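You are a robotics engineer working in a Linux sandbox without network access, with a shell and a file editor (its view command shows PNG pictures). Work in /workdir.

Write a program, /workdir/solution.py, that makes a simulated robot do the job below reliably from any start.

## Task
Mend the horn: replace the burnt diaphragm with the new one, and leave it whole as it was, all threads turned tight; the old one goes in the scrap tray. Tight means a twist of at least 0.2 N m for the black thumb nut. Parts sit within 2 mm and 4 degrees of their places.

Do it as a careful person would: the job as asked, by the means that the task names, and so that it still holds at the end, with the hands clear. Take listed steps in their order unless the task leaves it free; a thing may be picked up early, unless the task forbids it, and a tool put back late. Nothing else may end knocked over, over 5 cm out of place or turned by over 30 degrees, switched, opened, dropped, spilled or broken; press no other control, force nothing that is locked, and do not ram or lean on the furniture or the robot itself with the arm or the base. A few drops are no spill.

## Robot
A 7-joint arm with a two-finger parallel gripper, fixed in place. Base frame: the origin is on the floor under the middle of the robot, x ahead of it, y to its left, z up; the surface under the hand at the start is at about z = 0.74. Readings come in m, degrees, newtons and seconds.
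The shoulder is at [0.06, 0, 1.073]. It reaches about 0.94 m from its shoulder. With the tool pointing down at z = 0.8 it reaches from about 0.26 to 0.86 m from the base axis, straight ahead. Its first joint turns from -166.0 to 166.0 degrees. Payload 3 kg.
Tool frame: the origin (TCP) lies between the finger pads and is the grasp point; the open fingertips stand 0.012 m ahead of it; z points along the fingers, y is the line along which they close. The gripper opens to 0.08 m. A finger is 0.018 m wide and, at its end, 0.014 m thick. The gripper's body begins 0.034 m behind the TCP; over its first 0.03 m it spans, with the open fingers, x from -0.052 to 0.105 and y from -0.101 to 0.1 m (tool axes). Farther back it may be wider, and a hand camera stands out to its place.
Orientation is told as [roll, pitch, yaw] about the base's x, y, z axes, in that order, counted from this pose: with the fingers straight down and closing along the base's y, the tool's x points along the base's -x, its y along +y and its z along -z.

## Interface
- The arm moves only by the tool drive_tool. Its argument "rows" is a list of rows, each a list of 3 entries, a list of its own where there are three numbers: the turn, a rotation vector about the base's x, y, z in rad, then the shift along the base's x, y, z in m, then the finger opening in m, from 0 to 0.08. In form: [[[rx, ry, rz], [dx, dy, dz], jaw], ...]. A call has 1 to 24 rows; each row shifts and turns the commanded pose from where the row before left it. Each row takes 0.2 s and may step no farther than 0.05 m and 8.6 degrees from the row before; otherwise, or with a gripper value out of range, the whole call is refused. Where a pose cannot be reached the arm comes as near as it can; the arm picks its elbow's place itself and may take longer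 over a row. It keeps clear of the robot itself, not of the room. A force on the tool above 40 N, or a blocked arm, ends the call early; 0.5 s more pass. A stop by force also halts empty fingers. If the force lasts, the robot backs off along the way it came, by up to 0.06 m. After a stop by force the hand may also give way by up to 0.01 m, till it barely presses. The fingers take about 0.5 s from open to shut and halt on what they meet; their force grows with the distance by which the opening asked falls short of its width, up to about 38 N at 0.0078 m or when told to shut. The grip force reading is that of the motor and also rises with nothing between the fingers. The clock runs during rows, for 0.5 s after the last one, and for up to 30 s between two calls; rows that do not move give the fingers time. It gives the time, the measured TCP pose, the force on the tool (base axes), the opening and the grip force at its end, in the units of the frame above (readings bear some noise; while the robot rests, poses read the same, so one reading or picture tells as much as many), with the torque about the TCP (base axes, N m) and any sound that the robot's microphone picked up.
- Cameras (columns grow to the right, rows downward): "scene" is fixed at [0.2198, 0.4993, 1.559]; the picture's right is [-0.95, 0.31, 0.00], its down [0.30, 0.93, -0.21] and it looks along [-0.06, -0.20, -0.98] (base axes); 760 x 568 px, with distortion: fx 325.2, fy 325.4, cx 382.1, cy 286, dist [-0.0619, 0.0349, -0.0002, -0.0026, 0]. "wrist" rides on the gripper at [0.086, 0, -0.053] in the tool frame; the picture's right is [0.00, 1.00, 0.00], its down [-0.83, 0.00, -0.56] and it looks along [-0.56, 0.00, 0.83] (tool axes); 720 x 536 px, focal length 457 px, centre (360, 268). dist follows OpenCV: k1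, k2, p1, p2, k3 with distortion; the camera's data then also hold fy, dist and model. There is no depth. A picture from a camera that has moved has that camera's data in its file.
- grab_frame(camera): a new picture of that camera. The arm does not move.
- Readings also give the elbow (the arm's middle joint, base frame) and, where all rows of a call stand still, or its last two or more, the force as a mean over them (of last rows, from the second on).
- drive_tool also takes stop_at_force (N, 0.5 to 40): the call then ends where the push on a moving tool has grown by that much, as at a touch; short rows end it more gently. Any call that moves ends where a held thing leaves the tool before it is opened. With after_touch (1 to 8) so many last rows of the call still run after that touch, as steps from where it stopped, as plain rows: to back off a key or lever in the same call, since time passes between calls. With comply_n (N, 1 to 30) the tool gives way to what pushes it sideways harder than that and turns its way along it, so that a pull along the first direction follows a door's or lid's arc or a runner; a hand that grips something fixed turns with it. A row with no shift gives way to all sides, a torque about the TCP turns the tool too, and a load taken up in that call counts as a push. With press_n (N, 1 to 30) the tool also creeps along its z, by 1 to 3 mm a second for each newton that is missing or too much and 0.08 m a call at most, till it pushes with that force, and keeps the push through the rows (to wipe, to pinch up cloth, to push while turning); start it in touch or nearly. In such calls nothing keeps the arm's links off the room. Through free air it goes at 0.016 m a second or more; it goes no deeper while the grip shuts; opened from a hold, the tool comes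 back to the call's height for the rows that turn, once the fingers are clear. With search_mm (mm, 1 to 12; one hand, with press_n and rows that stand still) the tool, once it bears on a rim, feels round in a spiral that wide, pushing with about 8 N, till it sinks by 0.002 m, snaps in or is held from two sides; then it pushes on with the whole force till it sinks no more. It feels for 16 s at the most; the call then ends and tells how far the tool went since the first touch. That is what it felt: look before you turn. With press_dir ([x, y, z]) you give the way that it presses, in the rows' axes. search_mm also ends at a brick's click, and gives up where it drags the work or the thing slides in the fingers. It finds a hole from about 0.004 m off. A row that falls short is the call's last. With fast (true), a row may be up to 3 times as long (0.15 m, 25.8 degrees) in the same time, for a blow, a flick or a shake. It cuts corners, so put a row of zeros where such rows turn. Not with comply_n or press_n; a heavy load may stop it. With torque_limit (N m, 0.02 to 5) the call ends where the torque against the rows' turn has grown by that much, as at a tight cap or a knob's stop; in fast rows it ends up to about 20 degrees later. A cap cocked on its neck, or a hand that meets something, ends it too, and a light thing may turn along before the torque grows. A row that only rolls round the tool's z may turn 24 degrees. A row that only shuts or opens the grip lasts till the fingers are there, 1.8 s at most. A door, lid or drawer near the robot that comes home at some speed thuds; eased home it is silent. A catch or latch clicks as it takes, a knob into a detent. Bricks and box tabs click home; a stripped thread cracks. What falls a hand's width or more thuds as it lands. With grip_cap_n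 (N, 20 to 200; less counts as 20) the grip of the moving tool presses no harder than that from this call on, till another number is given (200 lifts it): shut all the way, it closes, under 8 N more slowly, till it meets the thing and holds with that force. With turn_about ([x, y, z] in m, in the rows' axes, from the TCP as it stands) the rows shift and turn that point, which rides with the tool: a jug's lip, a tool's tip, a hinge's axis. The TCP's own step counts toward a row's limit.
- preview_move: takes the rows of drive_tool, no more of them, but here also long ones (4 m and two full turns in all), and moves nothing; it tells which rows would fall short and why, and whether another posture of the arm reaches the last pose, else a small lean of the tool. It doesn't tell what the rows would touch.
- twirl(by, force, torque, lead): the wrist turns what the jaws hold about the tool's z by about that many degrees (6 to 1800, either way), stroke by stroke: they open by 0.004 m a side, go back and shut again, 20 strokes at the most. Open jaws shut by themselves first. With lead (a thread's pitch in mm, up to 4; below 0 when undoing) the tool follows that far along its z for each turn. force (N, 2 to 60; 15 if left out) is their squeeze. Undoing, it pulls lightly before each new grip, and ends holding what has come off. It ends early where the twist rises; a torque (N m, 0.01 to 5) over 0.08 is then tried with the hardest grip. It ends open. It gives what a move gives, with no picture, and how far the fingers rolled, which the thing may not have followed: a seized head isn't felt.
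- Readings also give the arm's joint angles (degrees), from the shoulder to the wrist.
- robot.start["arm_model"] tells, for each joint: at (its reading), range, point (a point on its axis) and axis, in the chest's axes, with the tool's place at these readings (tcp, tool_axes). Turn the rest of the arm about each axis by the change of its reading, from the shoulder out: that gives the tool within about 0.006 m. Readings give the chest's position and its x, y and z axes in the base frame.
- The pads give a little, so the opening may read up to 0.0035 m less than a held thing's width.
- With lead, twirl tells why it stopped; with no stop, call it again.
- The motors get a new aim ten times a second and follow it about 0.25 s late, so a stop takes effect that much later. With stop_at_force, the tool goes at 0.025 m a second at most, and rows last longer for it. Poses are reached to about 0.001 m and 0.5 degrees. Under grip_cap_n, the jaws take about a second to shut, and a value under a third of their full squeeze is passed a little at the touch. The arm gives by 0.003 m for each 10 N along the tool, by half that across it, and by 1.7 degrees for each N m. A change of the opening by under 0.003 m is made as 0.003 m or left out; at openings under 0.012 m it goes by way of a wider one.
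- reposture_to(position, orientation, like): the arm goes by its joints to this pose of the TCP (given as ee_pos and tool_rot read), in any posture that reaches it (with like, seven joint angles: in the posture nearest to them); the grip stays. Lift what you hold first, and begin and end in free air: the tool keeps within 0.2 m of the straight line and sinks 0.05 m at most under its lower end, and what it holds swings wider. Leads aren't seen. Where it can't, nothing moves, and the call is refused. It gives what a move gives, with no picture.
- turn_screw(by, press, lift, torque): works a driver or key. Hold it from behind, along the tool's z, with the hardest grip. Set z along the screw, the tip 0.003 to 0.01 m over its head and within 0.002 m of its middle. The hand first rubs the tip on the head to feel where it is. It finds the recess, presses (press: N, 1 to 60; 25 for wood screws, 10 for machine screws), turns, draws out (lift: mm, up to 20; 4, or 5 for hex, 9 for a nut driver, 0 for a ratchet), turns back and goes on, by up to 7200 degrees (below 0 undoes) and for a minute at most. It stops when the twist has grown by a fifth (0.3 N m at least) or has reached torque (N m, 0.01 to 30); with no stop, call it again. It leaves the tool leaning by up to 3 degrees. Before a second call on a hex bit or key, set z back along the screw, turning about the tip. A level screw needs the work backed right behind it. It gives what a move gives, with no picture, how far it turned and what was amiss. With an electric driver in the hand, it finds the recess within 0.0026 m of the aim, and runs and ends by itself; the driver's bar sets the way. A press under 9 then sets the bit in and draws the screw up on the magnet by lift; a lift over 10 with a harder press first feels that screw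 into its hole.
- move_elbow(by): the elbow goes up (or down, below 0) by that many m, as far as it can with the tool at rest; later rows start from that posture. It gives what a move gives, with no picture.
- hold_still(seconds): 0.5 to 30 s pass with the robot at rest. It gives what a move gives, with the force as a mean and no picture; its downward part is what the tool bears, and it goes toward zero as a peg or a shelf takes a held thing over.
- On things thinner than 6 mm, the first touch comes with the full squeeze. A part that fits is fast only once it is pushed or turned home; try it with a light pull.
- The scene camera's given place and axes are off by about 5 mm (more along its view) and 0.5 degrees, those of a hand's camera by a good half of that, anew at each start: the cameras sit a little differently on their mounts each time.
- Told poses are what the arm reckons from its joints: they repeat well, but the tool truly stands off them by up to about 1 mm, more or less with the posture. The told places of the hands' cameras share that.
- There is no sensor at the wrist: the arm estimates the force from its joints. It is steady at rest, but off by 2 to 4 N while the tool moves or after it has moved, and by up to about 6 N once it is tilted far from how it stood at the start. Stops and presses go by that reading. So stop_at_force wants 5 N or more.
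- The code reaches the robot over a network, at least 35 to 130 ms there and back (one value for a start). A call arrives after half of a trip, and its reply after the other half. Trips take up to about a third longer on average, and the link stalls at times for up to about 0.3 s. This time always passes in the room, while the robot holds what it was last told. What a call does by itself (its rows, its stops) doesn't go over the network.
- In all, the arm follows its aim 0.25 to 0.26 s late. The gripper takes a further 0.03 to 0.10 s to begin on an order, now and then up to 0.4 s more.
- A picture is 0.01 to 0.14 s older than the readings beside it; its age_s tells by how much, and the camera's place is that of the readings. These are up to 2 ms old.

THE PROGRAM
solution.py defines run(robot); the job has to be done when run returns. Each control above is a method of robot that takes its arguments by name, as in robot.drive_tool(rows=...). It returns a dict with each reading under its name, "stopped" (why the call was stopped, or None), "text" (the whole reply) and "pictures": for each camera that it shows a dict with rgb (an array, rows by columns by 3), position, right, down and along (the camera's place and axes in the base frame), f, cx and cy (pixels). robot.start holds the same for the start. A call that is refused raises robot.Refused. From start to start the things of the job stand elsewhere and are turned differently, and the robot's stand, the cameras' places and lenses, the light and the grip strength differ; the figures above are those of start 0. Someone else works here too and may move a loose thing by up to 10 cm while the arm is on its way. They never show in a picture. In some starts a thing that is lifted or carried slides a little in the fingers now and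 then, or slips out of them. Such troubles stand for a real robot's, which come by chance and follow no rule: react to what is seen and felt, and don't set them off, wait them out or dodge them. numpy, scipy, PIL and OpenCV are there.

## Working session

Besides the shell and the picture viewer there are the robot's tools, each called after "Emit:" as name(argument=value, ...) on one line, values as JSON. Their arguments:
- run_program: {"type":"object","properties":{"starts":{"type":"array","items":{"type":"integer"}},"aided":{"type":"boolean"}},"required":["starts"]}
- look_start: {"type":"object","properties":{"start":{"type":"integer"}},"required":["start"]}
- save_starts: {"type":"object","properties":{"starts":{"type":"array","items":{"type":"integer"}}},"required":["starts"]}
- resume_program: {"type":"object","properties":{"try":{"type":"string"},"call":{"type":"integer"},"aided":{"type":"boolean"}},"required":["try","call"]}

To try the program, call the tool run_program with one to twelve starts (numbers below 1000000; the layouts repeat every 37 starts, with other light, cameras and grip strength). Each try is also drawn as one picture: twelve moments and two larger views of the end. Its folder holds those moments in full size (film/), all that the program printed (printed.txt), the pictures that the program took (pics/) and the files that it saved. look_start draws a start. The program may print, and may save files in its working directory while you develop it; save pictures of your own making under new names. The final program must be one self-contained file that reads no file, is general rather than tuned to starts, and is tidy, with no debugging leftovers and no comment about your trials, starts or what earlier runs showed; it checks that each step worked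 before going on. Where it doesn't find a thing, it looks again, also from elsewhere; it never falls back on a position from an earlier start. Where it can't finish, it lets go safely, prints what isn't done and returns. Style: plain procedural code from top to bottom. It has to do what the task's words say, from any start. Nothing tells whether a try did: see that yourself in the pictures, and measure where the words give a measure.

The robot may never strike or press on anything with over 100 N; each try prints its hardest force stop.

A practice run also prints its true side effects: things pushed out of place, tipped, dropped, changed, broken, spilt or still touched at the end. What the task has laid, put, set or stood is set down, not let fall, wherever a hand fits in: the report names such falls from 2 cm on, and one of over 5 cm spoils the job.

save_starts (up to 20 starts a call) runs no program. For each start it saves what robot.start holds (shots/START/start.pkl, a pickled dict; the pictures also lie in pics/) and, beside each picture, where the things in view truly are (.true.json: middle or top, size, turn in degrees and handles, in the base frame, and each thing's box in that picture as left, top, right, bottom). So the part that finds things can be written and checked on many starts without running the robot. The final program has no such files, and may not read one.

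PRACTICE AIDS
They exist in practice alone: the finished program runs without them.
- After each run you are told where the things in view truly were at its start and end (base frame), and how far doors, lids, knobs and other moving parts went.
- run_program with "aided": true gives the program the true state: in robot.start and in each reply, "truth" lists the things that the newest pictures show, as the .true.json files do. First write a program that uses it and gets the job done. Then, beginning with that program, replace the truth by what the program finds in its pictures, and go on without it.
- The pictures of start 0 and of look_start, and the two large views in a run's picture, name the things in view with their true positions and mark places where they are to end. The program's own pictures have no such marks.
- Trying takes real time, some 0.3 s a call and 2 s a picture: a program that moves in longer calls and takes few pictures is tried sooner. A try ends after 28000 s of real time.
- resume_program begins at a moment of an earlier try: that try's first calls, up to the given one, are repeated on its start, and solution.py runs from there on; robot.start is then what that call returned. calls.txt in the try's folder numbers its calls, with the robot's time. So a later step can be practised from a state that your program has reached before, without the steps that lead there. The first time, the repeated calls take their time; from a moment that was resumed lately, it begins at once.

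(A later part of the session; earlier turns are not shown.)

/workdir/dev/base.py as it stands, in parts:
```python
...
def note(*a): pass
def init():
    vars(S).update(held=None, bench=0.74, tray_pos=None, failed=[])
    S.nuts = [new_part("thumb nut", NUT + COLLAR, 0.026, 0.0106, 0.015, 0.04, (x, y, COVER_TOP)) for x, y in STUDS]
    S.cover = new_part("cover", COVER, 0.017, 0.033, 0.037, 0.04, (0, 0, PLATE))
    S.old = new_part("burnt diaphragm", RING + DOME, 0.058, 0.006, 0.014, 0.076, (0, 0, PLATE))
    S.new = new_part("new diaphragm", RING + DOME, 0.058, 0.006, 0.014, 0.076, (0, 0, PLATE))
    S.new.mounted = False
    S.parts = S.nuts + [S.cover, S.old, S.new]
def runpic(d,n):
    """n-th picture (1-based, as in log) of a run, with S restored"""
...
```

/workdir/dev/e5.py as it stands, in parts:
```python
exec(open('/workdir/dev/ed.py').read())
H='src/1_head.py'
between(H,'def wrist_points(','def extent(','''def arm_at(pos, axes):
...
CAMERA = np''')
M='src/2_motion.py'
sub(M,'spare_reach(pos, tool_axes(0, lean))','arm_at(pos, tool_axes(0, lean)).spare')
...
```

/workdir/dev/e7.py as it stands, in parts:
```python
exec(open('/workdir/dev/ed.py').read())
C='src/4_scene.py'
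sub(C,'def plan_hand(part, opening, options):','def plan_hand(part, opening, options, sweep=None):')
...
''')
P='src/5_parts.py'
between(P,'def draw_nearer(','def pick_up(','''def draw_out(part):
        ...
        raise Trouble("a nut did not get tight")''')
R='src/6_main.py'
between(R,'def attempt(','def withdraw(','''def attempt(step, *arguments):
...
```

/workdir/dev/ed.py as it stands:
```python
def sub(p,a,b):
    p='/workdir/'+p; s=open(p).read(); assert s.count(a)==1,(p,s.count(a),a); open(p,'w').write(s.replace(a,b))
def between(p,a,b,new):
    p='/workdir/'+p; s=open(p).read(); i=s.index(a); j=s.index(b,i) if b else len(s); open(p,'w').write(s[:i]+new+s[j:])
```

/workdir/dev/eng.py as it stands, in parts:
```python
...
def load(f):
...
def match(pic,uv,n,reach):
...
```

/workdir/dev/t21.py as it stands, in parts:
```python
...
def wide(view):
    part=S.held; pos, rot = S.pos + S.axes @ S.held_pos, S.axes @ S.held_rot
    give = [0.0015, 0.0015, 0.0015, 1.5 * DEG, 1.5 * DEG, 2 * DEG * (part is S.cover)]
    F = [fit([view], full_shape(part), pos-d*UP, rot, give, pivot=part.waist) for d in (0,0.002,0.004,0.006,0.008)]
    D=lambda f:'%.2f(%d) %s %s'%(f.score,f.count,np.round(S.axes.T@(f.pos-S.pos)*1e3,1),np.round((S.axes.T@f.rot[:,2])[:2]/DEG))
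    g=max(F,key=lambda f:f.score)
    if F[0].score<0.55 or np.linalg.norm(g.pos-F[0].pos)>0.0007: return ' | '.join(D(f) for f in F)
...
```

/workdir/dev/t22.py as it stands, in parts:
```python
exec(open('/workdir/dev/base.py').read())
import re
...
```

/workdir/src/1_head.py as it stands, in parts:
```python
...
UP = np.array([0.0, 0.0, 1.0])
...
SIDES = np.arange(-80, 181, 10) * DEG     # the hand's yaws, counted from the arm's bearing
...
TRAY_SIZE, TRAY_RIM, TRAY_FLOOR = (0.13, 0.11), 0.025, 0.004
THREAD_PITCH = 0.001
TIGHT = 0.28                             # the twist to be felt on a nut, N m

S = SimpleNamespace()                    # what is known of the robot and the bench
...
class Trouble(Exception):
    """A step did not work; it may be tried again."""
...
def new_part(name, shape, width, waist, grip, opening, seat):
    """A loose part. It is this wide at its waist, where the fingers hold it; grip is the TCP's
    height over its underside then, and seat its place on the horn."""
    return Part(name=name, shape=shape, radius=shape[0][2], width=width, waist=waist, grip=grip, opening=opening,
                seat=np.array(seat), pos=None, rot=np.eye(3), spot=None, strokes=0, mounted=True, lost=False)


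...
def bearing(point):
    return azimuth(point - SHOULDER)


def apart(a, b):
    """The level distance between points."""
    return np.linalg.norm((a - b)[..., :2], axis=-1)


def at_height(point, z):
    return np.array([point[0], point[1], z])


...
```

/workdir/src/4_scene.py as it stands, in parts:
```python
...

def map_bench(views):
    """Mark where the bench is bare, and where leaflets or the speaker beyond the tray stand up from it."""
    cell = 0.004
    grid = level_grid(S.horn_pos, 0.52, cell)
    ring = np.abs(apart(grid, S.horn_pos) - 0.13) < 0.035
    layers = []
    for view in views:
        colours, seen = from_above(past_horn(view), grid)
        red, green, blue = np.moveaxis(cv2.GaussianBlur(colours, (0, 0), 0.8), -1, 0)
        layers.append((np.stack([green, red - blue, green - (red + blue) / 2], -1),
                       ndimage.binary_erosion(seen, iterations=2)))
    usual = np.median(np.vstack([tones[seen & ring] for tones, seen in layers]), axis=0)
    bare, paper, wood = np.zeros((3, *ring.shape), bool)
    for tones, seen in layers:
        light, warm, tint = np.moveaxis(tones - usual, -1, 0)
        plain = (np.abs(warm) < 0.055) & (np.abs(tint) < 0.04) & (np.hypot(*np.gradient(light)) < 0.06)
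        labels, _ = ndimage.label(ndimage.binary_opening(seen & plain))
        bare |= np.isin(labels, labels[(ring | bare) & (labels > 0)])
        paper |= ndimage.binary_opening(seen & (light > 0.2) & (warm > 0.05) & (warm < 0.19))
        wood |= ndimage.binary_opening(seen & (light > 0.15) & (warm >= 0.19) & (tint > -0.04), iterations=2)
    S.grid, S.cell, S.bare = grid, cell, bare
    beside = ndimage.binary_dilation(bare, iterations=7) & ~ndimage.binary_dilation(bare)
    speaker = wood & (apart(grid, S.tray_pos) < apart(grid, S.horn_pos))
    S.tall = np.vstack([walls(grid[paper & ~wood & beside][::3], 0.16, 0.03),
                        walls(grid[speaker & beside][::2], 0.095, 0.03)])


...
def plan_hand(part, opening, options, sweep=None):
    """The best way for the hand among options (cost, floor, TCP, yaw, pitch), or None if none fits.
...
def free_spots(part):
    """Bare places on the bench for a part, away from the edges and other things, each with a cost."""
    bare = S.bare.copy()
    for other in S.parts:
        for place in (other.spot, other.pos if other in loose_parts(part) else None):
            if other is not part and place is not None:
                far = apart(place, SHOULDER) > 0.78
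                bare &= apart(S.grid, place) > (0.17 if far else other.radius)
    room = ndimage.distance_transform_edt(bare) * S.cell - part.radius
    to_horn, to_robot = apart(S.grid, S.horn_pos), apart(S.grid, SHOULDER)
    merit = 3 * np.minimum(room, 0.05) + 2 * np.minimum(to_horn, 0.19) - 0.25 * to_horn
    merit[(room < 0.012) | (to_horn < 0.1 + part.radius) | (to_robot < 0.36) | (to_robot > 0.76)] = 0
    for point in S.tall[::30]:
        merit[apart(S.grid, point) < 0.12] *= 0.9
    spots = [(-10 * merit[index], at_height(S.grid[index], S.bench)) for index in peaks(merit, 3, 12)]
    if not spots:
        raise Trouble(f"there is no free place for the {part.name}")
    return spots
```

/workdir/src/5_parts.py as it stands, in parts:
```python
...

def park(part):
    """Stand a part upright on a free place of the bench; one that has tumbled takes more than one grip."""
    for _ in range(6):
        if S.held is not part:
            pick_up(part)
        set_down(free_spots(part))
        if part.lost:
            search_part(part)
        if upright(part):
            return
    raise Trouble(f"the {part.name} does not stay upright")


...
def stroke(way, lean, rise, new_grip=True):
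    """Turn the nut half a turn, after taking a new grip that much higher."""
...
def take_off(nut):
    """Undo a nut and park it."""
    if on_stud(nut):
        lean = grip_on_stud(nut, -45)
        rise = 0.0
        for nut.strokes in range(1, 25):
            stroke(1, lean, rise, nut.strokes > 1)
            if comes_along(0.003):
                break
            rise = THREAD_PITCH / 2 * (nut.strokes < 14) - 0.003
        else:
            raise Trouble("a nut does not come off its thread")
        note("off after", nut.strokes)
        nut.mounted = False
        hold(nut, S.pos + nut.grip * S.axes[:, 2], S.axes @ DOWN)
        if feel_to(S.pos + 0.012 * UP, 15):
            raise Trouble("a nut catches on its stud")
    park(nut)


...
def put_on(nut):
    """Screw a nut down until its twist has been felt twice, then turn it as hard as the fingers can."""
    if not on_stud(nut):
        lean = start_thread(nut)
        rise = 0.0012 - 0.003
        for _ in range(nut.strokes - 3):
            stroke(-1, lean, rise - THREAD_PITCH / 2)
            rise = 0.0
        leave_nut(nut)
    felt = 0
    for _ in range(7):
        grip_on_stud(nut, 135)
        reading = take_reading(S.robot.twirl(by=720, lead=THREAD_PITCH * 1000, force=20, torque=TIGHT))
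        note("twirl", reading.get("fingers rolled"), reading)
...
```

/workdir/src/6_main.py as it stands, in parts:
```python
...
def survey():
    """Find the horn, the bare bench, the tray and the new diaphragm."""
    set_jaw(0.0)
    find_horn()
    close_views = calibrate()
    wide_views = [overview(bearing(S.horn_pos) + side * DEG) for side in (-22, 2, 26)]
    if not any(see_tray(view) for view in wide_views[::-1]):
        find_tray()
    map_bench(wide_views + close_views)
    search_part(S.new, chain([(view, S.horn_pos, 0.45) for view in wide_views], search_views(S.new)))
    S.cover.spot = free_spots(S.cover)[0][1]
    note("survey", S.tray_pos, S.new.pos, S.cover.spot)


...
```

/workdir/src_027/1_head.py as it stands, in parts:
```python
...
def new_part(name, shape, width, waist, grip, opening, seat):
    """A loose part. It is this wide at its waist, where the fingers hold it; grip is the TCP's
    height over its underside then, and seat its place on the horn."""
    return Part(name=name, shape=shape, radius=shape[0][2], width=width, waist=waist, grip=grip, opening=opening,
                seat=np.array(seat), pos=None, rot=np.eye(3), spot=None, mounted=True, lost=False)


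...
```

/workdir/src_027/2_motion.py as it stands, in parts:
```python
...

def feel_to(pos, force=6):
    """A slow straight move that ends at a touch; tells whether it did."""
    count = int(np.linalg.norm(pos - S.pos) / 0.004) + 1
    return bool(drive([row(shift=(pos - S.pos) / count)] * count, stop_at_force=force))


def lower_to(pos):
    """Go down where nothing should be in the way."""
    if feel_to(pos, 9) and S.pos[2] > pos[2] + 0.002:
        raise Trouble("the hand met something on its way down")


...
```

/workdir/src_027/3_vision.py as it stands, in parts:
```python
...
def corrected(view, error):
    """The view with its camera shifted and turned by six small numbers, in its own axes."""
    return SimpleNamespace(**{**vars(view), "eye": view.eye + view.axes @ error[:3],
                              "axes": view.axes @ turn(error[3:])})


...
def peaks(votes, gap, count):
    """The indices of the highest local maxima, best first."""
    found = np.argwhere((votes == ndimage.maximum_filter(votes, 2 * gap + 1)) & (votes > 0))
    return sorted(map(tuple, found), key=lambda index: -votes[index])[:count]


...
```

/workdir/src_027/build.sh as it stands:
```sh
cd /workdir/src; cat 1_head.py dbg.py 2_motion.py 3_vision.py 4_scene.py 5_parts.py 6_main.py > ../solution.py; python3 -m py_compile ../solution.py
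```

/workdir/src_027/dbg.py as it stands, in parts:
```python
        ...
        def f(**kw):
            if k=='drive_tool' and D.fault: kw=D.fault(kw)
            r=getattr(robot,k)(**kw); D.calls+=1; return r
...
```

```bash
cd /workdir; grep -n -B22 -A40 'could not be turned' runs/031_start207/log.txt | cut -c1-230; python3 dev/t23.py '031_*';  for d in runs/031_*; do grep -E '^(twirl|== tighten)' $d/log.txt | awk -v d=$d 'BEGIN{printf "%s", substr(d,6)} /^==/{printf " |"} /^twirl/{printf " %s%s", $2, ($0 ~ /torque asked/ ? "*" : ($0 ~ /\] +$/ ? "" : "?"))} END{print ""}'; done
```

```text
535-   drive 2 {} t631.3 p[0.5622, 0.6331, 0.8845] r[-2.0, 1.6, -173.6] F[1.0, 0.9, 0.1] T[-0.09, -0.15, 0.03] w0.0250 g40 J[41, 66, 22, 43, -21, 70, -128]  
536-   drive 3 {'stop_at_force': 6} t632.5 p[0.5622, 0.6338, 0.8782] r[-2.0, 1.6, -173.6] F[1.5, -1.7, 3.1] T[0.04, -0.15, 0.17] w0.0248 g40 J[41, 67, 22, 43, -21, 70, -128] stopped in row 3: the force on the tool changed by as mu
537-  first touch [0.2334, 0.771, 0.4169]
538-   drive 10 {} t635.1 p[0.5599, 0.6337, 0.8775] r[1.2, -2.1, 6.4] F[0.0, 3.9, 1.5] T[-0.35, -0.04, 0.25] w0.0247 g40 J[52, 65, -1, 44, 0, 68, 45]  
539-   drive 2 {} t636.1 p[0.5599, 0.6337, 0.8775] r[1.2, -2.1, 6.4] F[0.6, 4.4, -2.7] T[-0.19, -0.02, 0.26] w0.0247 g40 J[52, 64, -1, 44, 0, 68, 45]  
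540-  pull 0
541-   drive 21 {} t641.8 p[0.5597, 0.6337, 0.877] r[1.1, -2.1, 6.3] F[0.4, 1.8, 0.9] T[-0.19, -0.26, 0.03] w0.0245 g40 J[52, 65, 0, 44, 0, 68, 45]  
542-   drive 21 {} t647.4 p[0.5598, 0.6337, 0.877] r[1.0, -2.1, 6.2] F[-2.4, -1.1, 4.0] T[-0.16, -0.01, 0.04] w0.0245 g40 J[52, 65, 0, 43, 0, 68, 45]  
543-   drive 21 {} t653.2 p[0.5599, 0.6338, 0.8762] r[1.3, -2.1, 6.2] F[-0.4, 2.4, 0.0] T[-0.24, 0.01, 0.16] w0.0245 g40 J[51, 65, 0, 44, 0, 67, 45]  
544-   drive 21 {} t658.9 p[0.5598, 0.6338, 0.8757] r[1.2, -1.9, 6.3] F[0.2, 3.4, 1.3] T[-0.24, -0.26, 0.14] w0.0245 g40 J[51, 65, 0, 44, 0, 68, 45]  
545-   drive 21 {} t664.4 p[0.5598, 0.6336, 0.8752] r[1.1, -2.1, 6.3] F[0.6, 2.2, 0.3] T[-0.25, -0.16, -0.03] w0.0245 g40 J[51, 65, 0, 44, -1, 68, 45]  
546-   drive 21 {} t670.0 p[0.5599, 0.6336, 0.8749] r[1.4, -2.1, 6.5] F[-2.3, -1.8, 1.7] T[-0.23, -0.31, 0.16] w0.0245 g40 J[51, 64, 0, 45, 0, 67, 45]  
547-   drive 21 {} t675.6 p[0.5601, 0.6339, 0.8741] r[1.1, -2.2, 6.4] F[0.6, 3.1, -2.0] T[-0.19, 0.02, 0.03] w0.0245 g40 J[51, 65, 0, 44, -1, 67, 45]  
548-   drive 21 {} t681.2 p[0.5601, 0.6339, 0.8736] r[1.2, -1.9, 6.2] F[-1.3, 4.1, -0.6] T[-0.31, -0.23, -0.01] w0.0245 g39 J[51, 65, 0, 44, -1, 68, 46]  
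549-   drive 21 {} t687.0 p[0.5602, 0.6337, 0.8734] r[1.1, -2.3, 6.3] F[0.4, 4.9, 0.6] T[-0.4, 0.01, 0.07] w0.0245 g40 J[51, 65, 0, 44, -1, 67, 46]  
550-   drive 21 {} t692.7 p[0.5602, 0.6336, 0.8731] r[1.2, -2.0, 6.2] F[0.7, 3.6, 0.4] T[-0.3, 0.21, 0.1] w0.0245 g40 J[51, 65, 0, 44, 0, 67, 45]  
551-   drive 21 {} t698.3 p[0.56, 0.6336, 0.8729] r[1.4, -2.0, 6.8] F[-1.0, 4.2, 2.1] T[-0.32, -0.17, 0.38] w0.0245 g40 J[51, 65, 0, 44, 0, 67, 45]  
552-   drive 21 {} t703.9 p[0.5614, 0.6339, 0.8721] r[1.7, -2.3, 7.1] F[-4.0, -0.9, 0.1] T[0.38, -0.23, 0.44] w0.0248 g40 J[51, 65, 0, 45, 0, 66, 44]  
553-   drive 21 {} t709.6 p[0.5609, 0.6338, 0.8719] r[1.6, -2.2, 7.2] F[-1.6, 0.2, 0.4] T[-0.24, 0.05, 0.48] w0.0248 g40 J[51, 65, 0, 45, 0, 67, 44]  
554-   drive 21 {} t715.5 p[0.5611, 0.6339, 0.8714] r[1.7, -2.4, 7.0] F[-1.1, 2.1, 0.8] T[0.09, -0.12, 0.23] w0.0248 g40 J[51, 65, 0, 45, 0, 66, 45]  
555-   drive 21 {} t721.3 p[0.5609, 0.634, 0.8711] r[1.6, -2.3, 7.1] F[-1.1, -0.6, -0.1] T[0.09, -0.1, 0.26] w0.0247 g40 J[51, 65, 0, 45, 0, 66, 44]  
556-   drive 21 {} t726.3 p[0.5639, 0.6355, 0.8713] r[0.1, -3.1, 48.7] F[1.5, 1.7, 0.9] T[0.01, -0.13, 0.04] w0.0000 g31 J[48, 66, 6, 43, -6, 67, 4] stopped in row 19: the held thing left the tool; the commanded pose is now the me
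557: TROUBLE the nut could not be turned: stopped in row 19: the held thing left the tool; the commanded pose is now the measured one
558-   drive 3 {} t727.5 p[0.5639, 0.6346, 0.9267] r[0.1, -3.1, 48.8] F[0.7, -3.1, -0.9] T[0.27, -0.24, 0.11] w0.0000 g31 J[48, 63, 6, 41, -6, 72, 4]  
559-   drive 12 {} t730.5 p[0.5625, 0.6344, 0.9263] r[-2.9, -1.1, 128.8] F[2.1, -0.8, 1.2] T[0.06, 0.08, 0.14] w0.0399 g0 J[44, 63, 16, 42, -15, 72, -72]  
560-   drive 9 {} t732.8 p[0.562, 0.6338, 0.9267] r[-2.0, 2.2, -173.5] F[-1.2, -3.0, 1.4] T[0.26, -0.27, 0.11] w0.0399 g0 J[42, 64, 23, 42, -21, 73, -128]  
561-   drive 2 {} t733.8 p[0.5617, 0.6339, 0.9204] r[-1.9, 2.2, -173.6] F[-2.7, -1.0, 2.0] T[0.15, -0.45, -0.03] w0.0399 g0 J[41, 64, 23, 42, -21, 73, -128]  
562-    PIC 41 held None
563-      truth horn[0.536, 0.571, 0.801] y-26 t0; diap[0.536, 0.57, 0.841] y-1 t0; cove[0.537, 0.57, 0.854] y-26 t0; nut[0.556, 0.612, 0.862] y142 t0; nut[0.257, 0.447, 0.748] y52 t0; nut[0.193, 0.488, 0.748] y147 t0; burn[0.28, 
564-  horn 0.06054 553 [0.6048, -0.2, 0.5179]
565-   drive 2 {} t734.9 p[0.5618, 0.6336, 0.9268] r[-2.0, 2.2, -173.6] F[1.7, -1.2, -0.5] T[0.14, -0.09, -0.04] w0.0399 g0 J[41, 63, 23, 42, -21, 73, -128]  
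566-   drive 12 {} t737.9 p[0.5104, 0.5558, 0.995] r[-1.1, -1.0, 107.8] F[3.1, 0.3, -1.2] T[-0.08, 0.21, 0.04] w0.0399 g0 J[39, 33, 15, 83, -9, 63, -51]  
567-   drive 9 {} t740.2 p[0.4708, 0.5012, 1.0444] r[0.0, 0.0, 50.8] F[2.1, -0.1, 0.4] T[-0.12, 0.07, -0.13] w0.0399 g0 J[43, 18, 8, 97, -3, 64, 1]  
568-    PIC 42 held None
569-      truth horn[0.536, 0.571, 0.801] y-26 t0; diap[0.536, 0.57, 0.841] y-1 t0; cove[0.537, 0.57, 0.854] y-26 t0; nut[0.556, 0.612, 0.862] y142 t0; nut[0.257, 0.447, 0.748] y52 t0; nut[0.193, 0.488, 0.748] y147 t0; burn[0.28, 
570-  horn turn 0.6447 0.7647 246 -0.1151
571- TROUBLE the horn had to be looked for again
572-   drive 2 {} t741.8 p[0.4708, 0.5008, 1.0446] r[0.0, 0.0, 50.8] F[1.1, 0.3, 0.2] T[-0.16, -0.01, -0.09] w0.0399 g0 J[43, 18, 8, 97, -3, 63, 1]  
573-   drive 12 {} t744.8 p[0.5203, 0.566, 0.9762] r[0.1, 0.2, 129.1] F[0.3, -0.7, 0.1] T[0.11, -0.18, 0.11] w0.0399 g0 J[37, 39, 19, 76, -13, 66, -71]  
574-   drive 9 {} t747.2 p[0.556, 0.6124, 0.927] r[0.2, -0.2, -174.0] F[2.1, -1.3, 0.5] T[0.03, -0.1, 0.07] w0.0399 g0 J[38, 59, 25, 50, -22, 74, -127]  
575-   drive 2 {} t748.2 p[0.5557, 0.6129, 0.92] r[-0.3, 0.1, -174.0] F[2.2, -1.8, 1.4] T[0.14, 0.08, 0.19] w0.0399 g0 J[38, 59, 25, 51, -22, 72, -127]  
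576-   elbow t749.3 p[0.5559, 0.6127, 0.9205] r[-0.3, 0.0, -174.1] F[1.1, 0.6, 0.8] T[-0.14, -0.1, -0.04] w0.0399 g0 J[45, 57, 11, 52, -9, 70, -131]  
577-    PIC 43 held None
578-      truth horn[0.536, 0.571, 0.801] y-26 t0; diap[0.536, 0.57, 0.841] y-1 t0; cove[0.537, 0.57, 0.854] y-26 t0; nut[0.556, 0.612, 0.862] y142 t0; nut[0.257, 0.447, 0.748] y52 t0; nut[0.193, 0.488, 0.748] y147 t0; burn[0.28, 
579-  horn 0.7729 561 [0.8641, -0.2238, 0.1502]
580-  horn turn 0.6255 0.7455 173 -1.012
581-  nut height 0.6958 [0.0203, 0.0158, 0.1855]
582-   drive 2 {} t750.5 p[0.5557, 0.612, 0.8868] r[0.2, 0.2, -174.0] F[0.7, -1.7, 0.0] T[0.15, -0.14, 0.12] w0.0399 g0 J[45, 59, 10, 53, -10, 67, -131]  
583-   drive 2 {} t751.5 p[0.5565, 0.6128, 0.8884] r[-0.1, -0.2, -174.0] F[1.1, -0.9, 0.5] T[-0.02, -0.09, 0.07] w0.0399 g0 J[45, 59, 11, 52, -10, 68, -131]  
584-   drive 2 {} t752.5 p[0.5564, 0.6127, 0.8882] r[-0.1, -0.2, -174.0] F[1.0, -1.0, 0.5] T[-0.01, -0.11, 0.07] w0.0399 g0 J[45, 59, 11, 52, -10, 68, -131]  
585-   drive 5 {'stop_at_force': 9} t754.0 p[0.556, 0.6122, 0.8701] r[-0.1, -0.2, -174.0] F[0.2, -2.0, 2.6] T[0.06, -0.2, 0.04] w0.0399 g0 J[45, 61, 11, 53, -10, 66, -131]  
586-   drive 2 {} t755.0 p[0.5567, 0.6128, 0.8709] r[0.2, 0.2, -174.0] F[0.2, -0.8, 2.2] T[-0.06, -0.14, -0.03] w0.0399 g0 J[45, 61, 10, 52, -10, 66, -131]  
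587-   drive 2 {} t756.0 p[0.5567, 0.6128, 0.8709] r[0.2, 0.2, -174.0] F[0.2, -0.9, 2.3] T[-0.05, -0.14, -0.04] w0.0399 g0 J[45, 61, 10, 52, -10, 66, -131]  
588-   drive 2 {} t756.9 p[0.556, 0.6127, 0.8705] r[0.2, 0.2, -174.0] F[2.3, 1.6, 0.0] T[-0.23, 0.11, 0.0] w0.0399 g0 J[45, 60, 10, 53, -10, 66, -131]  
589-   drive 3 {} t758.4 p[0.5555, 0.6128, 0.8706] r[0.0, -0.2, -173.6] F[-3.0, -3.1, 2.9] T[0.4, -0.12, -0.07] w0.0247 g40 J[45, 61, 11, 53, -10, 66, -131]  
590-twirl 0 t769.3 p[0.5551, 0.6127, 0.8705] r[0.0, -0.2, -174.7] F[0.9, -1.1, 1.2] T[-0.04, -0.07, -0.05] w0.0389 g0 J[45, 61, 11, 53, -10, 66, -130] the twist at the wrist rose to the torque asked for 
591-   drive 2 {} t770.3 p[0.5551, 0.6127, 0.8705] r[0.0, -0.2, -174.7] F[1.0, -1.1, 1.1] T[-0.04, -0.06, -0.05] w0.0389 g0 J[45, 61, 11, 53, -10, 66, -130]  
592-   drive 3 {} t771.4 p[0.5552, 0.6127, 0.9206] r[0.0, -0.2, -174.7] F[1.5, -0.4, 0.4] T[-0.05, -0.04, -0.06] w0.0389 g0 J[45, 57, 11, 51, -10, 71, -130]  
593-   drive 2 {} t772.4 p[0.5564, 0.6122, 0.9205] r[0.0, -0.2, -173.9] F[-0.1, 0.8, -0.7] T[-0.1, -0.13, -0.08] w0.0389 g0 J[44, 57, 11, 51, -10, 71, -131]  
594-    PIC 44 held None
595-      truth horn[0.536, 0.571, 0.801] y-26 t0; diap[0.536, 0.57, 0.841] y-1 t0; cove[0.537, 0.57, 0.854] y-26 t0; nut[0.556, 0.612, 0.862] y142 t0; nut[0.257, 0.447, 0.748] y52 t0; nut[0.193, 0.488, 0.748] y147 t0; burn[0.28, 
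596-  horn 0.7743 561 [-0.2519, 0.1149, 0.3292]
597-  horn turn 0.6321 0.7471 173 -1.112
031_start204 g42 pre0.09 mean0.31 post-0.02 nut-14 horn0 | g42 pre-0.07 mean0.23 post0.01 nut-17 horn0 | g42 pre0.07 mean0.11 post0.04 nut-13 horn0
031_start205 g48 pre-0.01 mean0.23 post0.02 nut-16 horn0 | g48 pre0.03 mean0.20 post0.02 nut-8 horn0 | g48 pre-0.06 mean0.34 post0.03 nut-17 horn0
031_start206 
031_start207 g40 pre0.14 mean0.27 post0.08 nut-9 horn0 | g40 pre0.17 mean0.30 post0.05 nut-13 horn0 | g40 pre0.23 mean0.35 post0.01 nut-9 horn0
031_start208 g49 pre0.04 mean0.30 post-0.10 nut-17 horn0 | g50 pre-0.07 mean0.05 post-0.17 nut-14 horn0 | g50 pre-0.03 mean0.15 post-0.18 nut-15 horn0
031_start209 g49 pre0.03 mean0.31 post0.00 nut-18 horn0 | g50 pre0.10 mean0.45 post0.09 nut-19 horn0 | g49 pre-0.08 mean0.37 post0.01 nut-13 horn0
031_start210 g38 pre0.14 mean0.49 post0.17 nut-10 horn0 | g38 pre0.17 mean0.48 post0.04 nut-12 horn0 | g38 pre0.21 mean0.35 post0.21 nut-5 horn0
031_start211 g43 pre-0.05 mean0.23 post0.01 nut-14 horn0 | g42 pre0.14 mean0.22 post-0.02 nut-21 horn0 | g42 pre0.10 mean0.37 post0.07 nut-10 horn0
031_start204 | 188* 16* | 188* 12* | 188* 2*
031_start205 | 181* 2* | 188* 489 615 624* | 166* 310*
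031_start206
031_start207 | 0* 1* | 188* 2* | 181* 254*
031_start208 | 192* 2* | 363* 720 288* | 188* 610 280*
031_start209 | 316* 2* | 181* 2* | 503* 609 82*
031_start210 | 181* 223* | 163* 364* | 338* 23*
031_start211 | 366* 2* | 179* 281* | 188* 676 2*
```

```bash
cd /workdir; grep -c 'passed its limit' runs/0{17,23,24,27,28,31}_*/log.txt | grep -v ':0'; grep -h 'off after' runs/0{17,23,24,27,28,31}_*/log.txt | sort | uniq -c; grep -n -E 'off after|  pull' runs/031_start207/log.txt | head -22 | tr '\n' ' '; cat > dev/t24.py <<'E'
exec(open('/workdir/dev/base.py').read())
d=sys.argv[1]; F=sorted(glob.glob(f'/workdir/runs/{d}/state_*.pkl'),key=lambda f:int(f.split('_')[-1][:-4])); st=pickle.load(open(F[int(sys.argv[2])],'rb'))
init(); vars(S).update(st['S'])
for p,q in zip(S.parts,st['parts']): vars(p).update({k:v for k,v in q.items() if k in ('pos','rot','spot','mounted','lost','strokes')})
im=np.dstack([S.bare*120]*3).astype(np.uint8); im=cv2.resize(im,None,fx=3,fy=3,interpolation=0)
px=lambda p:tuple(int(v) for v in ((p[:2]-S.grid[0,0,:2])/S.cell*3))
for p in S.tall: cv2.circle(im,px(p),1,(0,0,255) if p[2]>S.bench+0.1 else (0,160,255),-1)
cv2.circle(im,px(S.horn_pos),66,(255,255,255),1)
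for p in S.parts:
    if not p.mounted and p.pos is not None: cv2.circle(im,px(p.pos),int(p.radius*750),(0,255,0),1)
for c,p in free_spots(S.new): cv2.putText(im,'%.1f'%c,px(p),0,0.35,(255,255,0))
cv2.imwrite('/workdir/view/map.png',im[::-1])
E
python3 dev/t24.py 031_start206 6; ls runs/031_start206/pics | head -12
```

```text
runs/017_start20/log.txt:4
runs/031_start208/log.txt:1
runs/031_start209/log.txt:1
runs/031_start211/log.txt:1
      6 off after 12
     95 off after 13
      2 off after 14
      1 off after 18
      1 off after 19
82:  pull 0.1 85:  pull 0 88:  pull 0 91:  pull 0.1 94:  pull 0 97:  pull 0 100:  pull 0 103:  pull 0 106:  pull 0 109:  pull 0 112:  pull 0 115:  pull 0.2 118:  pull 0.6 121:  pull 0.3 124:  pull 0.3 127:  pull 0.4 130:  pull 0.4 133:  pull 0 136:  pull 2.8 137:off after 19 174:  pull 0 177:  pull 0 000_scene.json
000_scene.png
000_wrist.json
000_wrist.png
003_wrist.json
003_wrist.png
007_wrist.json
007_wrist.png
010_wrist.json
010_wrist.png
012_wrist.json
012_wrist.png
```

View /workdir/view/map.png

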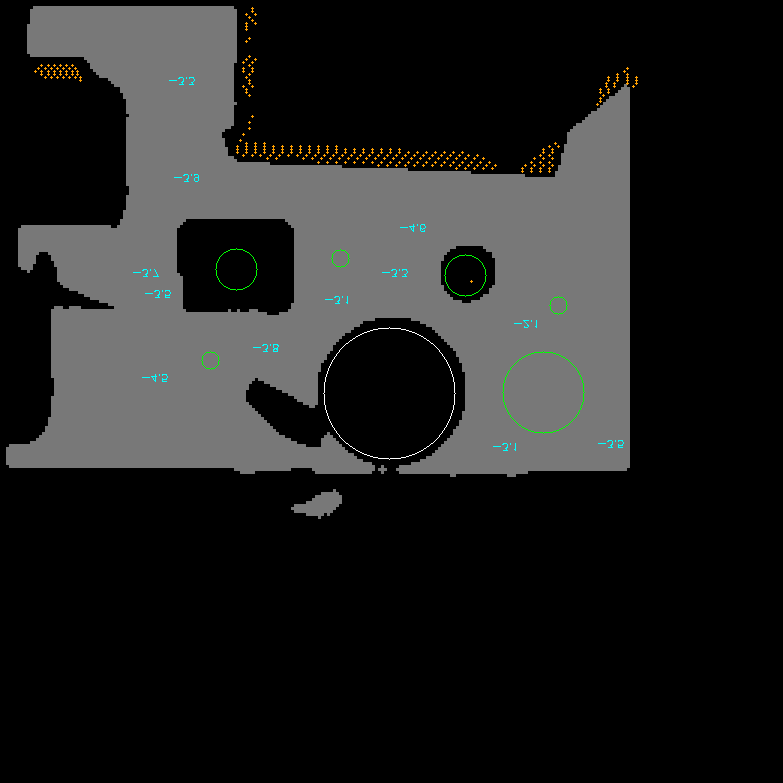

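```bash
cd /workdir; sed -n '62,139p' runs/031_start207/log.txt | grep -v '  pull' | grep -E 'drive (21|10|[3-9]) |truth|nut height|horn ' | sed -E 's/ J\[.*//; s/drive//; s/\{\}//' | cut -c1-150 | head -32; grep -l 'off after 18' runs/*/log.txt; grep -n -A1 'PIC 11 ' runs/031_start207/log.txt | cut -c1-250
```

```text
      truth horn[0.545, 0.592, 0.801] y-21 t0; diap[0.737, 0.517, 0.749] y-8 t0; cove[0.545, 0.592, 0.854] y-21 t0; nut[0.562, 0.635, 0.862] y-21 t0; 
    7  t60.1 p[0.5603, 0.6344, 0.9258] r[2.3, -2.0, 6.3] F[1.4, -1.2, 1.6] T[0.19, -0.13, -0.01] w0.0399 g0
      truth horn[0.545, 0.592, 0.801] y-21 t0; diap[0.737, 0.517, 0.749] y-8 t0; cove[0.545, 0.592, 0.854] y-21 t0; nut[0.562, 0.635, 0.862] y-21 t0; 
  horn 0.7325 574 [0.5369, -0.2763, 0.3983]
  horn turn 0.6819 0.799 296 0.06346
  nut height 0.7435 [-0.0067, 0.0129, 0.2738]
    5 {'stop_at_force': 9} t64.9 p[0.5615, 0.6348, 0.8703] r[1.8, -1.9, 6.6] F[3.1, -1.2, 3.3] T[0.15, 0.18, -0.12] w0.0399 g0
    3  t67.5 p[0.5614, 0.6351, 0.8706] r[1.7, -2.0, 6.6] F[2.9, 1.0, 1.6] T[0.47, 0.06, -0.08] w0.0252 g40
    10  t70.1 p[0.5604, 0.6351, 0.8714] r[-2.3, 1.9, -173.4] F[-4.8, -2.9, 0.7] T[0.38, -0.14, 0.07] w0.0252 g40
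    21  t76.8 p[0.5593, 0.6349, 0.873] r[-2.0, 1.9, -173.5] F[-2.5, -3.6, 1.9] T[0.3, 0.2, 0.11] w0.0248 g40
    21  t83.4 p[0.5598, 0.6349, 0.8728] r[-2.1, 1.6, -173.4] F[-3.4, -0.2, 1.2] T[0.0, 0.05, 0.01] w0.0247 g40
    21  t89.7 p[0.56, 0.6349, 0.8731] r[-2.2, 1.8, -173.3] F[-2.1, -0.8, 1.2] T[0.21, 0.17, 0.04] w0.0247 g40
    21  t96.4 p[0.5602, 0.6351, 0.8745] r[-1.9, 1.5, -173.2] F[-0.9, 0.1, 1.3] T[0.01, 0.26, 0.15] w0.0245 g40
    21  t103.1 p[0.5599, 0.6351, 0.8741] r[-2.1, 1.6, -173.3] F[-2.5, -3.0, 0.5] T[0.43, 0.1, 0.11] w0.0247 g40
    21  t109.7 p[0.5595, 0.6349, 0.8749] r[-1.9, 1.9, -173.2] F[-1.2, 0.9, 2.5] T[-0.05, 0.17, -0.13] w0.0247 g39
    21  t115.9 p[0.5594, 0.6348, 0.8758] r[-1.8, 1.5, -173.5] F[-1.2, -0.3, 1.1] T[0.11, 0.25, 0.01] w0.0247 g40
    21  t122.7 p[0.5591, 0.635, 0.8749] r[-1.7, 1.8, -173.4] F[-2.4, 1.0, -1.1] T[-0.17, 0.29, 0.1] w0.0247 g40
    21  t129.2 p[0.5597, 0.635, 0.8763] r[-1.9, 1.5, -173.3] F[-0.5, -0.8, 2.7] T[0.02, 0.44, 0.04] w0.0247 g40
    21  t135.7 p[0.5596, 0.635, 0.877] r[-1.8, 1.6, -173.5] F[-0.8, -1.1, 2.6] T[0.15, 0.3, -0.07] w0.0247 g41
    21  t142.5 p[0.5596, 0.6349, 0.8777] r[-1.8, 1.7, -173.3] F[-2.3, -1.6, 2.6] T[0.14, 0.19, 0.07] w0.0245 g40
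    21  t149.3 p[0.5591, 0.6344, 0.8779] r[-1.7, 1.5, -173.0] F[-3.9, -3.3, 2.8] T[0.02, -0.02, 0.03] w0.0245 g40
    21  t155.8 p[0.5587, 0.6343, 0.8785] r[-1.7, 1.4, -173.0] F[-5.0, -4.1, 1.7] T[0.02, 0.08, 0.15] w0.0247 g40
    21  t162.5 p[0.5587, 0.6343, 0.8783] r[-1.8, 1.8, -172.8] F[-7.6, -7.1, 3.7] T[0.12, 0.08, 0.05] w0.0248 g40
    21  t169.2 p[0.5589, 0.6344, 0.8781] r[-1.8, 1.8, -173.0] F[-3.9, -5.8, 2.5] T[-0.07, 0.34, 0.0] w0.0247 g40
    21  t176.2 p[0.5591, 0.6342, 0.8784] r[-1.8, 1.6, -173.0] F[-3.0, -4.6, 5.3] T[0.2, 0.15, 0.01] w0.0248 g39
    21  t182.4 p[0.5591, 0.6342, 0.8787] r[-1.7, 1.5, -173.2] F[-2.7, -2.0, 3.0] T[-0.28, 0.12, 0.01] w0.0248 g40
    21  t189.1 p[0.5592, 0.6342, 0.8777] r[-1.7, 1.9, -172.9] F[-4.8, -3.4, 0.9] T[0.0, -0.04, -0.09] w0.0250 g40
    4 {'stop_at_force': 15} t191.5 p[0.5614, 0.634, 0.8926] r[-1.9, 2.1, -173.4] F[0.8, 0.7, 0.7] T[0.13, -0.1, -0.2] w0.0250 g40
runs/017_start5/log.txt
58:    PIC 11 held None
59-      truth horn[0.545, 0.592, 0.801] y-21 t0; diap[0.737, 0.517, 0.749] y-8 t0; cove[0.545, 0.592, 0.854] y-21 t0; nut[0.562, 0.635, 0.862] y-21 t0; nut[0.5, 0.584, 0.862] y-21 t0; nut[0.574, 0.556, 0.862] y-21 t0;
```

```bash
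cd /workdir; python3 - <<'E'
exec(open('/workdir/dev/ed.py').read())
sub('src/1_head.py','spot=None, strokes=0, mounted','spot=None, mounted')
sub('src/1_head.py','THREAD_PITCH = 0.001\n','THREAD_PITCH, HALF_TURNS = 0.001, 13     # a nut is this many half turns down its stud\n')
sub('src/5_parts.py','''        for nut.strokes in range(1, 25):
            stroke(1, lean, rise, nut.strokes > 1)
''','''        for count in range(2 * HALF_TURNS):
            stroke(1, lean, rise, count > 0)
''')
sub('src/5_parts.py','(nut.strokes < 14)','(count < HALF_TURNS)')
sub('src/5_parts.py','note("off after", nut.strokes)','note("off after", count + 1)')
sub('src/5_parts.py','range(nut.strokes - 3)','range(HALF_TURNS - 4)')
sub('src/2_motion.py','''def feel_to(pos, force=6):
    """A slow straight move that ends at a touch; tells whether it did."""
    count = int(np.linalg.norm(pos - S.pos) / 0.004) + 1
''','''def feel_to(pos, force=6, step=0.0025):
    """A slow straight move that ends at a touch; tells whether it did."""
    count = int(np.linalg.norm(pos - S.pos) / step) + 1
''')
sub('src/2_motion.py','if feel_to(pos, 9) and','if feel_to(pos, 9, 0.004) and')
sub('src/4_scene.py','''def map_bench(views):''','''def large_patches(mask, least):
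    labels, _ = ndimage.label(mask)
    return mask & (np.bincount(labels.ravel())[labels] >= least)


def map_bench(views):''')
sub('src/4_scene.py','''    S.grid, S.cell, S.bare = grid, cell, bare
''','''    S.grid, S.cell, S.bare = grid, cell, bare
    paper, wood = large_patches(paper, 150), large_patches(wood, 100)
''')
between('src/4_scene.py','    spots = [(-10 * merit[index]','\n\n\n' if False else None,'''    spots = []
    for index in peaks(merit, 3, 12):
        point = at_height(S.grid[index], S.bench)
        straight = plan_hand(part, part.opening,
                             [(0, point, point + part.grip * UP, yaw, 0.0) for yaw in bearing(point) + SIDES[::2]])
        if straight is not None:
            spots.append((2 * straight.cost - 10 * merit[index], point))
    if not spots:
        raise Trouble(f"there is no free place for the {part.name}")
    return sorted(spots, key=lambda spot: spot[0])


''')
sub('src/4_scene.py','"""Bare places on the bench for a part, away from the edges and other things, each with a cost."""','"""Bare places for a part, away from the bench\'s edges and other things, each with a cost; the best first."""')
sub('src/5_parts.py','''            return
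        park(part)
    raise Trouble(f"the {part.name} cannot be gripped''','''            return
        S.bare &= apart(S.grid, S.pos) > 0.02
        park(part)
    raise Trouble(f"the {part.name} cannot be gripped''')
E
cat > dev/t25.py <<'E'
exec(open('/workdir/dev/base.py').read())
import re
# redo map_bench + parking plan offline on the survey pictures of earlier runs
ims=[]
for d in sys.argv[1:]:
    L=open(f'/workdir/runs/{d}/log.txt').read().split('\n'); n=0; cal=[]; wide=[]
    for l in L:
        m=re.match(r' +PIC (\d+)',l)
        if m: n=int(m.group(1))
        if l.startswith('  calibration view'): cal.append(n)
        if l.startswith('calibrated'): wide=[n+1,n+2,n+3]; break
    PP=pickle.load(open(f'/workdir/runs/{d}/pics.pkl','rb'))
    V=[runpic(d,k) for k in wide]+[corrected(runpic(d,k),PP[wide[0]-1]['cam']) for k in cal]
    runpic(d,wide[-1]+4)
    F=sorted(glob.glob(f'/workdir/runs/{d}/state_*.pkl'),key=lambda f:int(f.split('_')[-1][:-4])); st=pickle.load(open(F[1],'rb'))
    old=st['S']['tall']; S.new.pos=st['parts'][5]['pos']
    for p in S.parts[:5]: p.mounted=True
    map_bench(V); t=time.time()
    S.cover.spot=free_spots(S.cover)[0][1]; out=[]
    for p in S.nuts+[S.new]:
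        sp=free_spots(p); out.append((round(sp[0][0],1),len(sp)))
        if p is not S.new: p.mounted=False; p.pos=p.spot=sp[0][1]
    print(d,len(old),len(S.tall),out,'%.1fs'%(time.time()-t))
    im=cv2.resize(np.dstack([S.bare*120]*3).astype(np.uint8),None,fx=1,fy=1,interpolation=0)
    px=lambda p:tuple(int(v) for v in ((p[:2]-S.grid[0,0,:2])/S.cell))
    for p in old: cv2.circle(im,px(p),1,(255,0,255),-1)
    for p in S.tall: cv2.circle(im,px(p),1,(0,160,255),-1)
    for p in S.nuts+[S.cover]: cv2.circle(im,px(p.spot),int(p.radius*250),(0,255,0),1)
    ims.append(im[::-1][:200])
while len(ims)%5: ims.append(0*ims[0])
cv2.imwrite('/workdir/view/map.png',np.vstack([np.hstack(ims[i:i+5]) for i in range(0,len(ims),5)]))
E
python3 dev/t25.py $(cd runs; ls -d 031_* 028_* 027_* 024_* 023_* 025_start11*) 2>&1 | cut -c1-150
```

```text
023_start13 1720 1648 [(np.float64(-4.5), 6), (np.float64(-4.5), 7), (np.float64(-4.4), 8), (np.float64(-4.1), 8)] 1.5s
023_start15 1500 1380 [(np.float64(-4.7), 10), (np.float64(-4.6), 12), (np.float64(-4.5), 12), (np.float64(-4.8), 7)] 1.7s
023_start4 1548 1518 [(np.float64(-4.6), 10), (np.float64(-4.6), 10), (np.float64(-4.5), 11), (np.float64(-4.0), 12)] 1.8s
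023_start8 1966 1926 [(np.float64(-4.6), 4), (np.float64(-4.5), 7), (np.float64(-4.4), 9), (np.float64(-4.2), 6)] 1.5s
024_start101 1476 1476 [(np.float64(-4.8), 12), (np.float64(-4.8), 12), (np.float64(-4.8), 12), (np.float64(-4.5), 12)] 1.9s
024_start102 1980 1932 [(np.float64(-4.8), 9), (np.float64(-4.6), 9), (np.float64(-4.5), 11), (np.float64(-4.8), 9)] 1.8s
024_start103 882 816 [(np.float64(-4.5), 7), (np.float64(-4.5), 9), (np.float64(-4.4), 11), (np.float64(-4.2), 9)] 1.1s
024_start104 1626 1626 [(np.float64(-4.8), 7), (np.float64(-4.7), 9), (np.float64(-4.7), 11), (np.float64(-4.4), 9)] 1.7s
Traceback (most recent call last):
  File "/workdir/dev/t25.py", line 14, in <module>
    runpic(d,wide[-1]+4)
    ~~~~~~^^^^^^^^^^^^^^
  File "<string>", line 14, in runpic
IndexError: list index out of range
```

View /workdir/view/map.png

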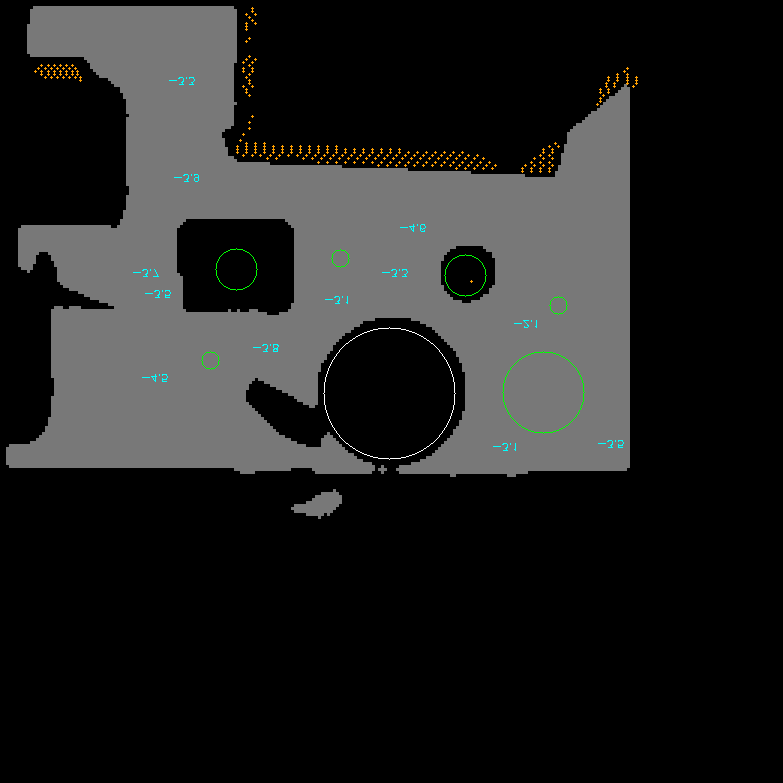

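```bash
cd /workdir; python3 dev/t25.py $(cd runs; ls -d 031_* 028_* 027_* 024_* 023_*) 2>&1 | sed 's/np.float64//g' | cut -c1-110 | tail -16
```

```text
027_start153 1738 1738 [((-4.5), 5), ((-4.4), 10), ((-4.4), 12), ((-4.8), 12)] 1.9s
027_start156 1658 1406 [((-4.6), 4), ((-4.5), 6), ((-4.4), 8), ((-4.2), 8)] 1.2s
027_start170 1746 1620 [((-4.6), 6), ((-4.5), 8), ((-4.4), 10), ((-4.5), 9)] 1.5s
027_start176 2174 2058 [((-4.8), 7), ((-4.6), 7), ((-4.6), 9), ((-4.8), 8)] 1.7s
028_start176 2160 2064 [((-4.8), 7), ((-4.6), 7), ((-4.6), 9), ((-4.8), 8)] 1.6s
028_start201 1206 1128 [((-4.8), 12), ((-4.8), 12), ((-4.8), 12), ((-4.3), 12)] 1.6s
028_start202 1836 1836 [((-4.8), 12), ((-4.6), 12), ((-4.5), 12), ((-4.3), 12)] 2.0s
028_start203 2216 2204 [((-4.8), 12), ((-4.6), 11), ((-4.5), 12), ((-4.3), 10)] 2.3s
031_start204 1788 1776 [((-4.8), 12), ((-4.8), 11), ((-4.7), 11), ((-4.5), 12)] 2.1s
031_start205 1772 1754 [((-4.8), 8), ((-4.6), 8), ((-4.5), 10), ((-4.3), 8)] 1.7s
031_start206 1584 1566 [((-4.8), 12), ((-4.7), 12), ((-4.7), 12), ((-4.5), 12)] 2.1s
031_start207 1696 1624 [((-4.6), 7), ((-4.5), 9), ((-4.4), 11), ((-4.5), 11)] 1.7s
031_start208 2570 2570 [((-4.6), 4), ((-4.5), 7), ((-4.4), 8), ((-4.7), 6)] 1.9s
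031_start209 2390 2390 [((-4.8), 7), ((-4.6), 8), ((-4.5), 10), ((-4.8), 9)] 1.9s
031_start210 2394 2394 [((-4.5), 8), ((-4.5), 10), ((-4.4), 12), ((-4.6), 9)] 1.9s
031_start211 1690 1564 [((-4.8), 12), ((-4.8), 12), ((-4.7), 12), ((-4.2), 11)] 1.9s
```

View /workdir/view/map.png

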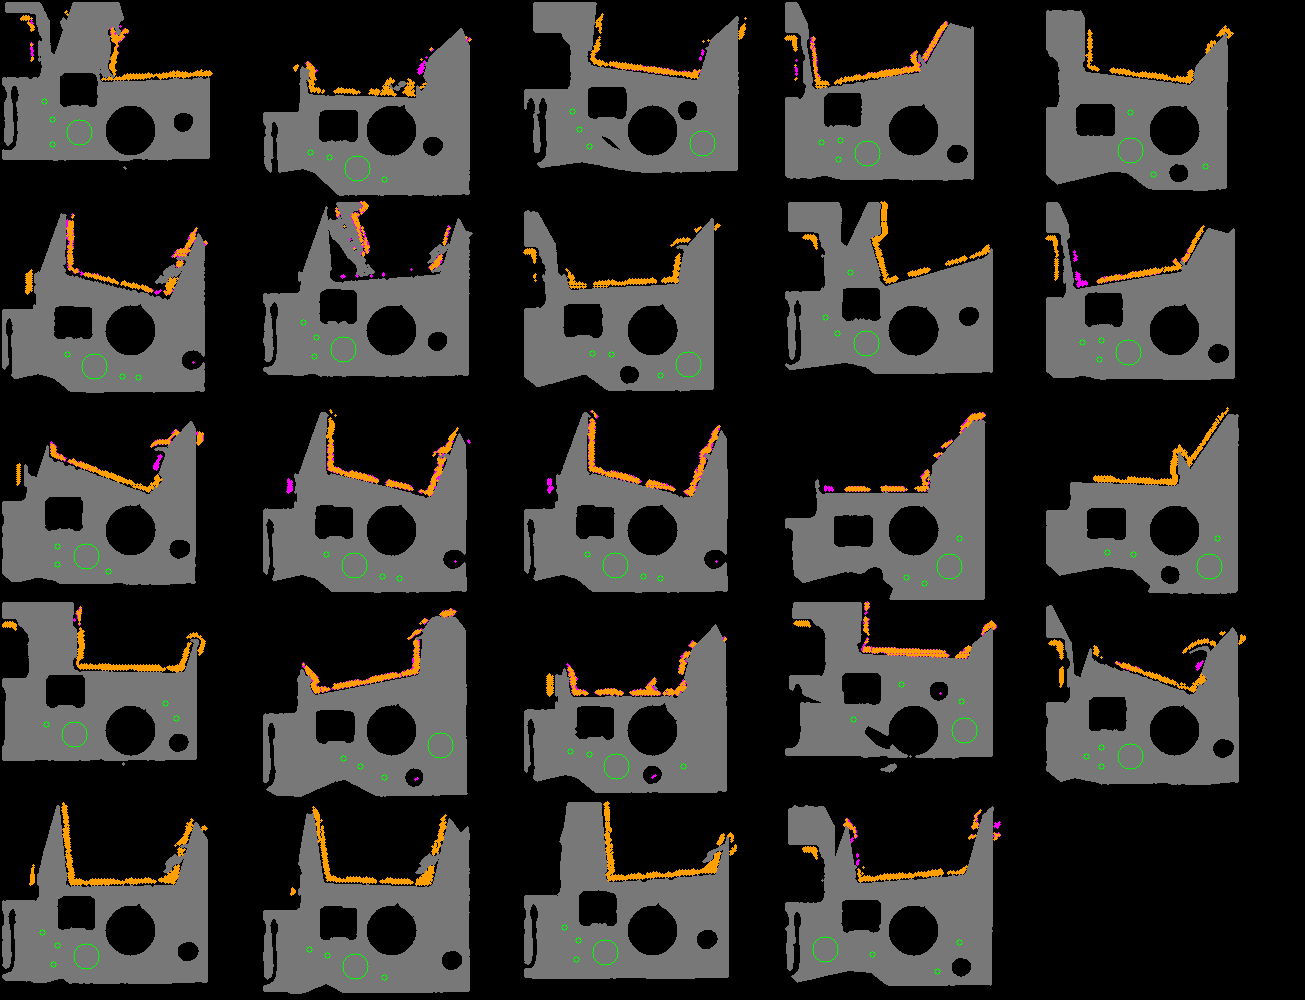

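```bash
cd /workdir; python3 - <<'E'
exec(open('/workdir/dev/ed.py').read())
between('src/4_scene.py','def large_patches','def map_bench','')
sub('src/4_scene.py','    paper, wood = large_patches(paper, 150), large_patches(wood, 100)\n','')
sub('src/6_main.py','''    S.cover.spot = free_spots''','''    S.tall = S.tall[apart(S.tall, S.new.pos) > S.new.radius + 0.005]   # its pale dome is no leaflet
    S.cover.spot = free_spots''')
E
sh src/build.sh
```

```text
(no output)
```

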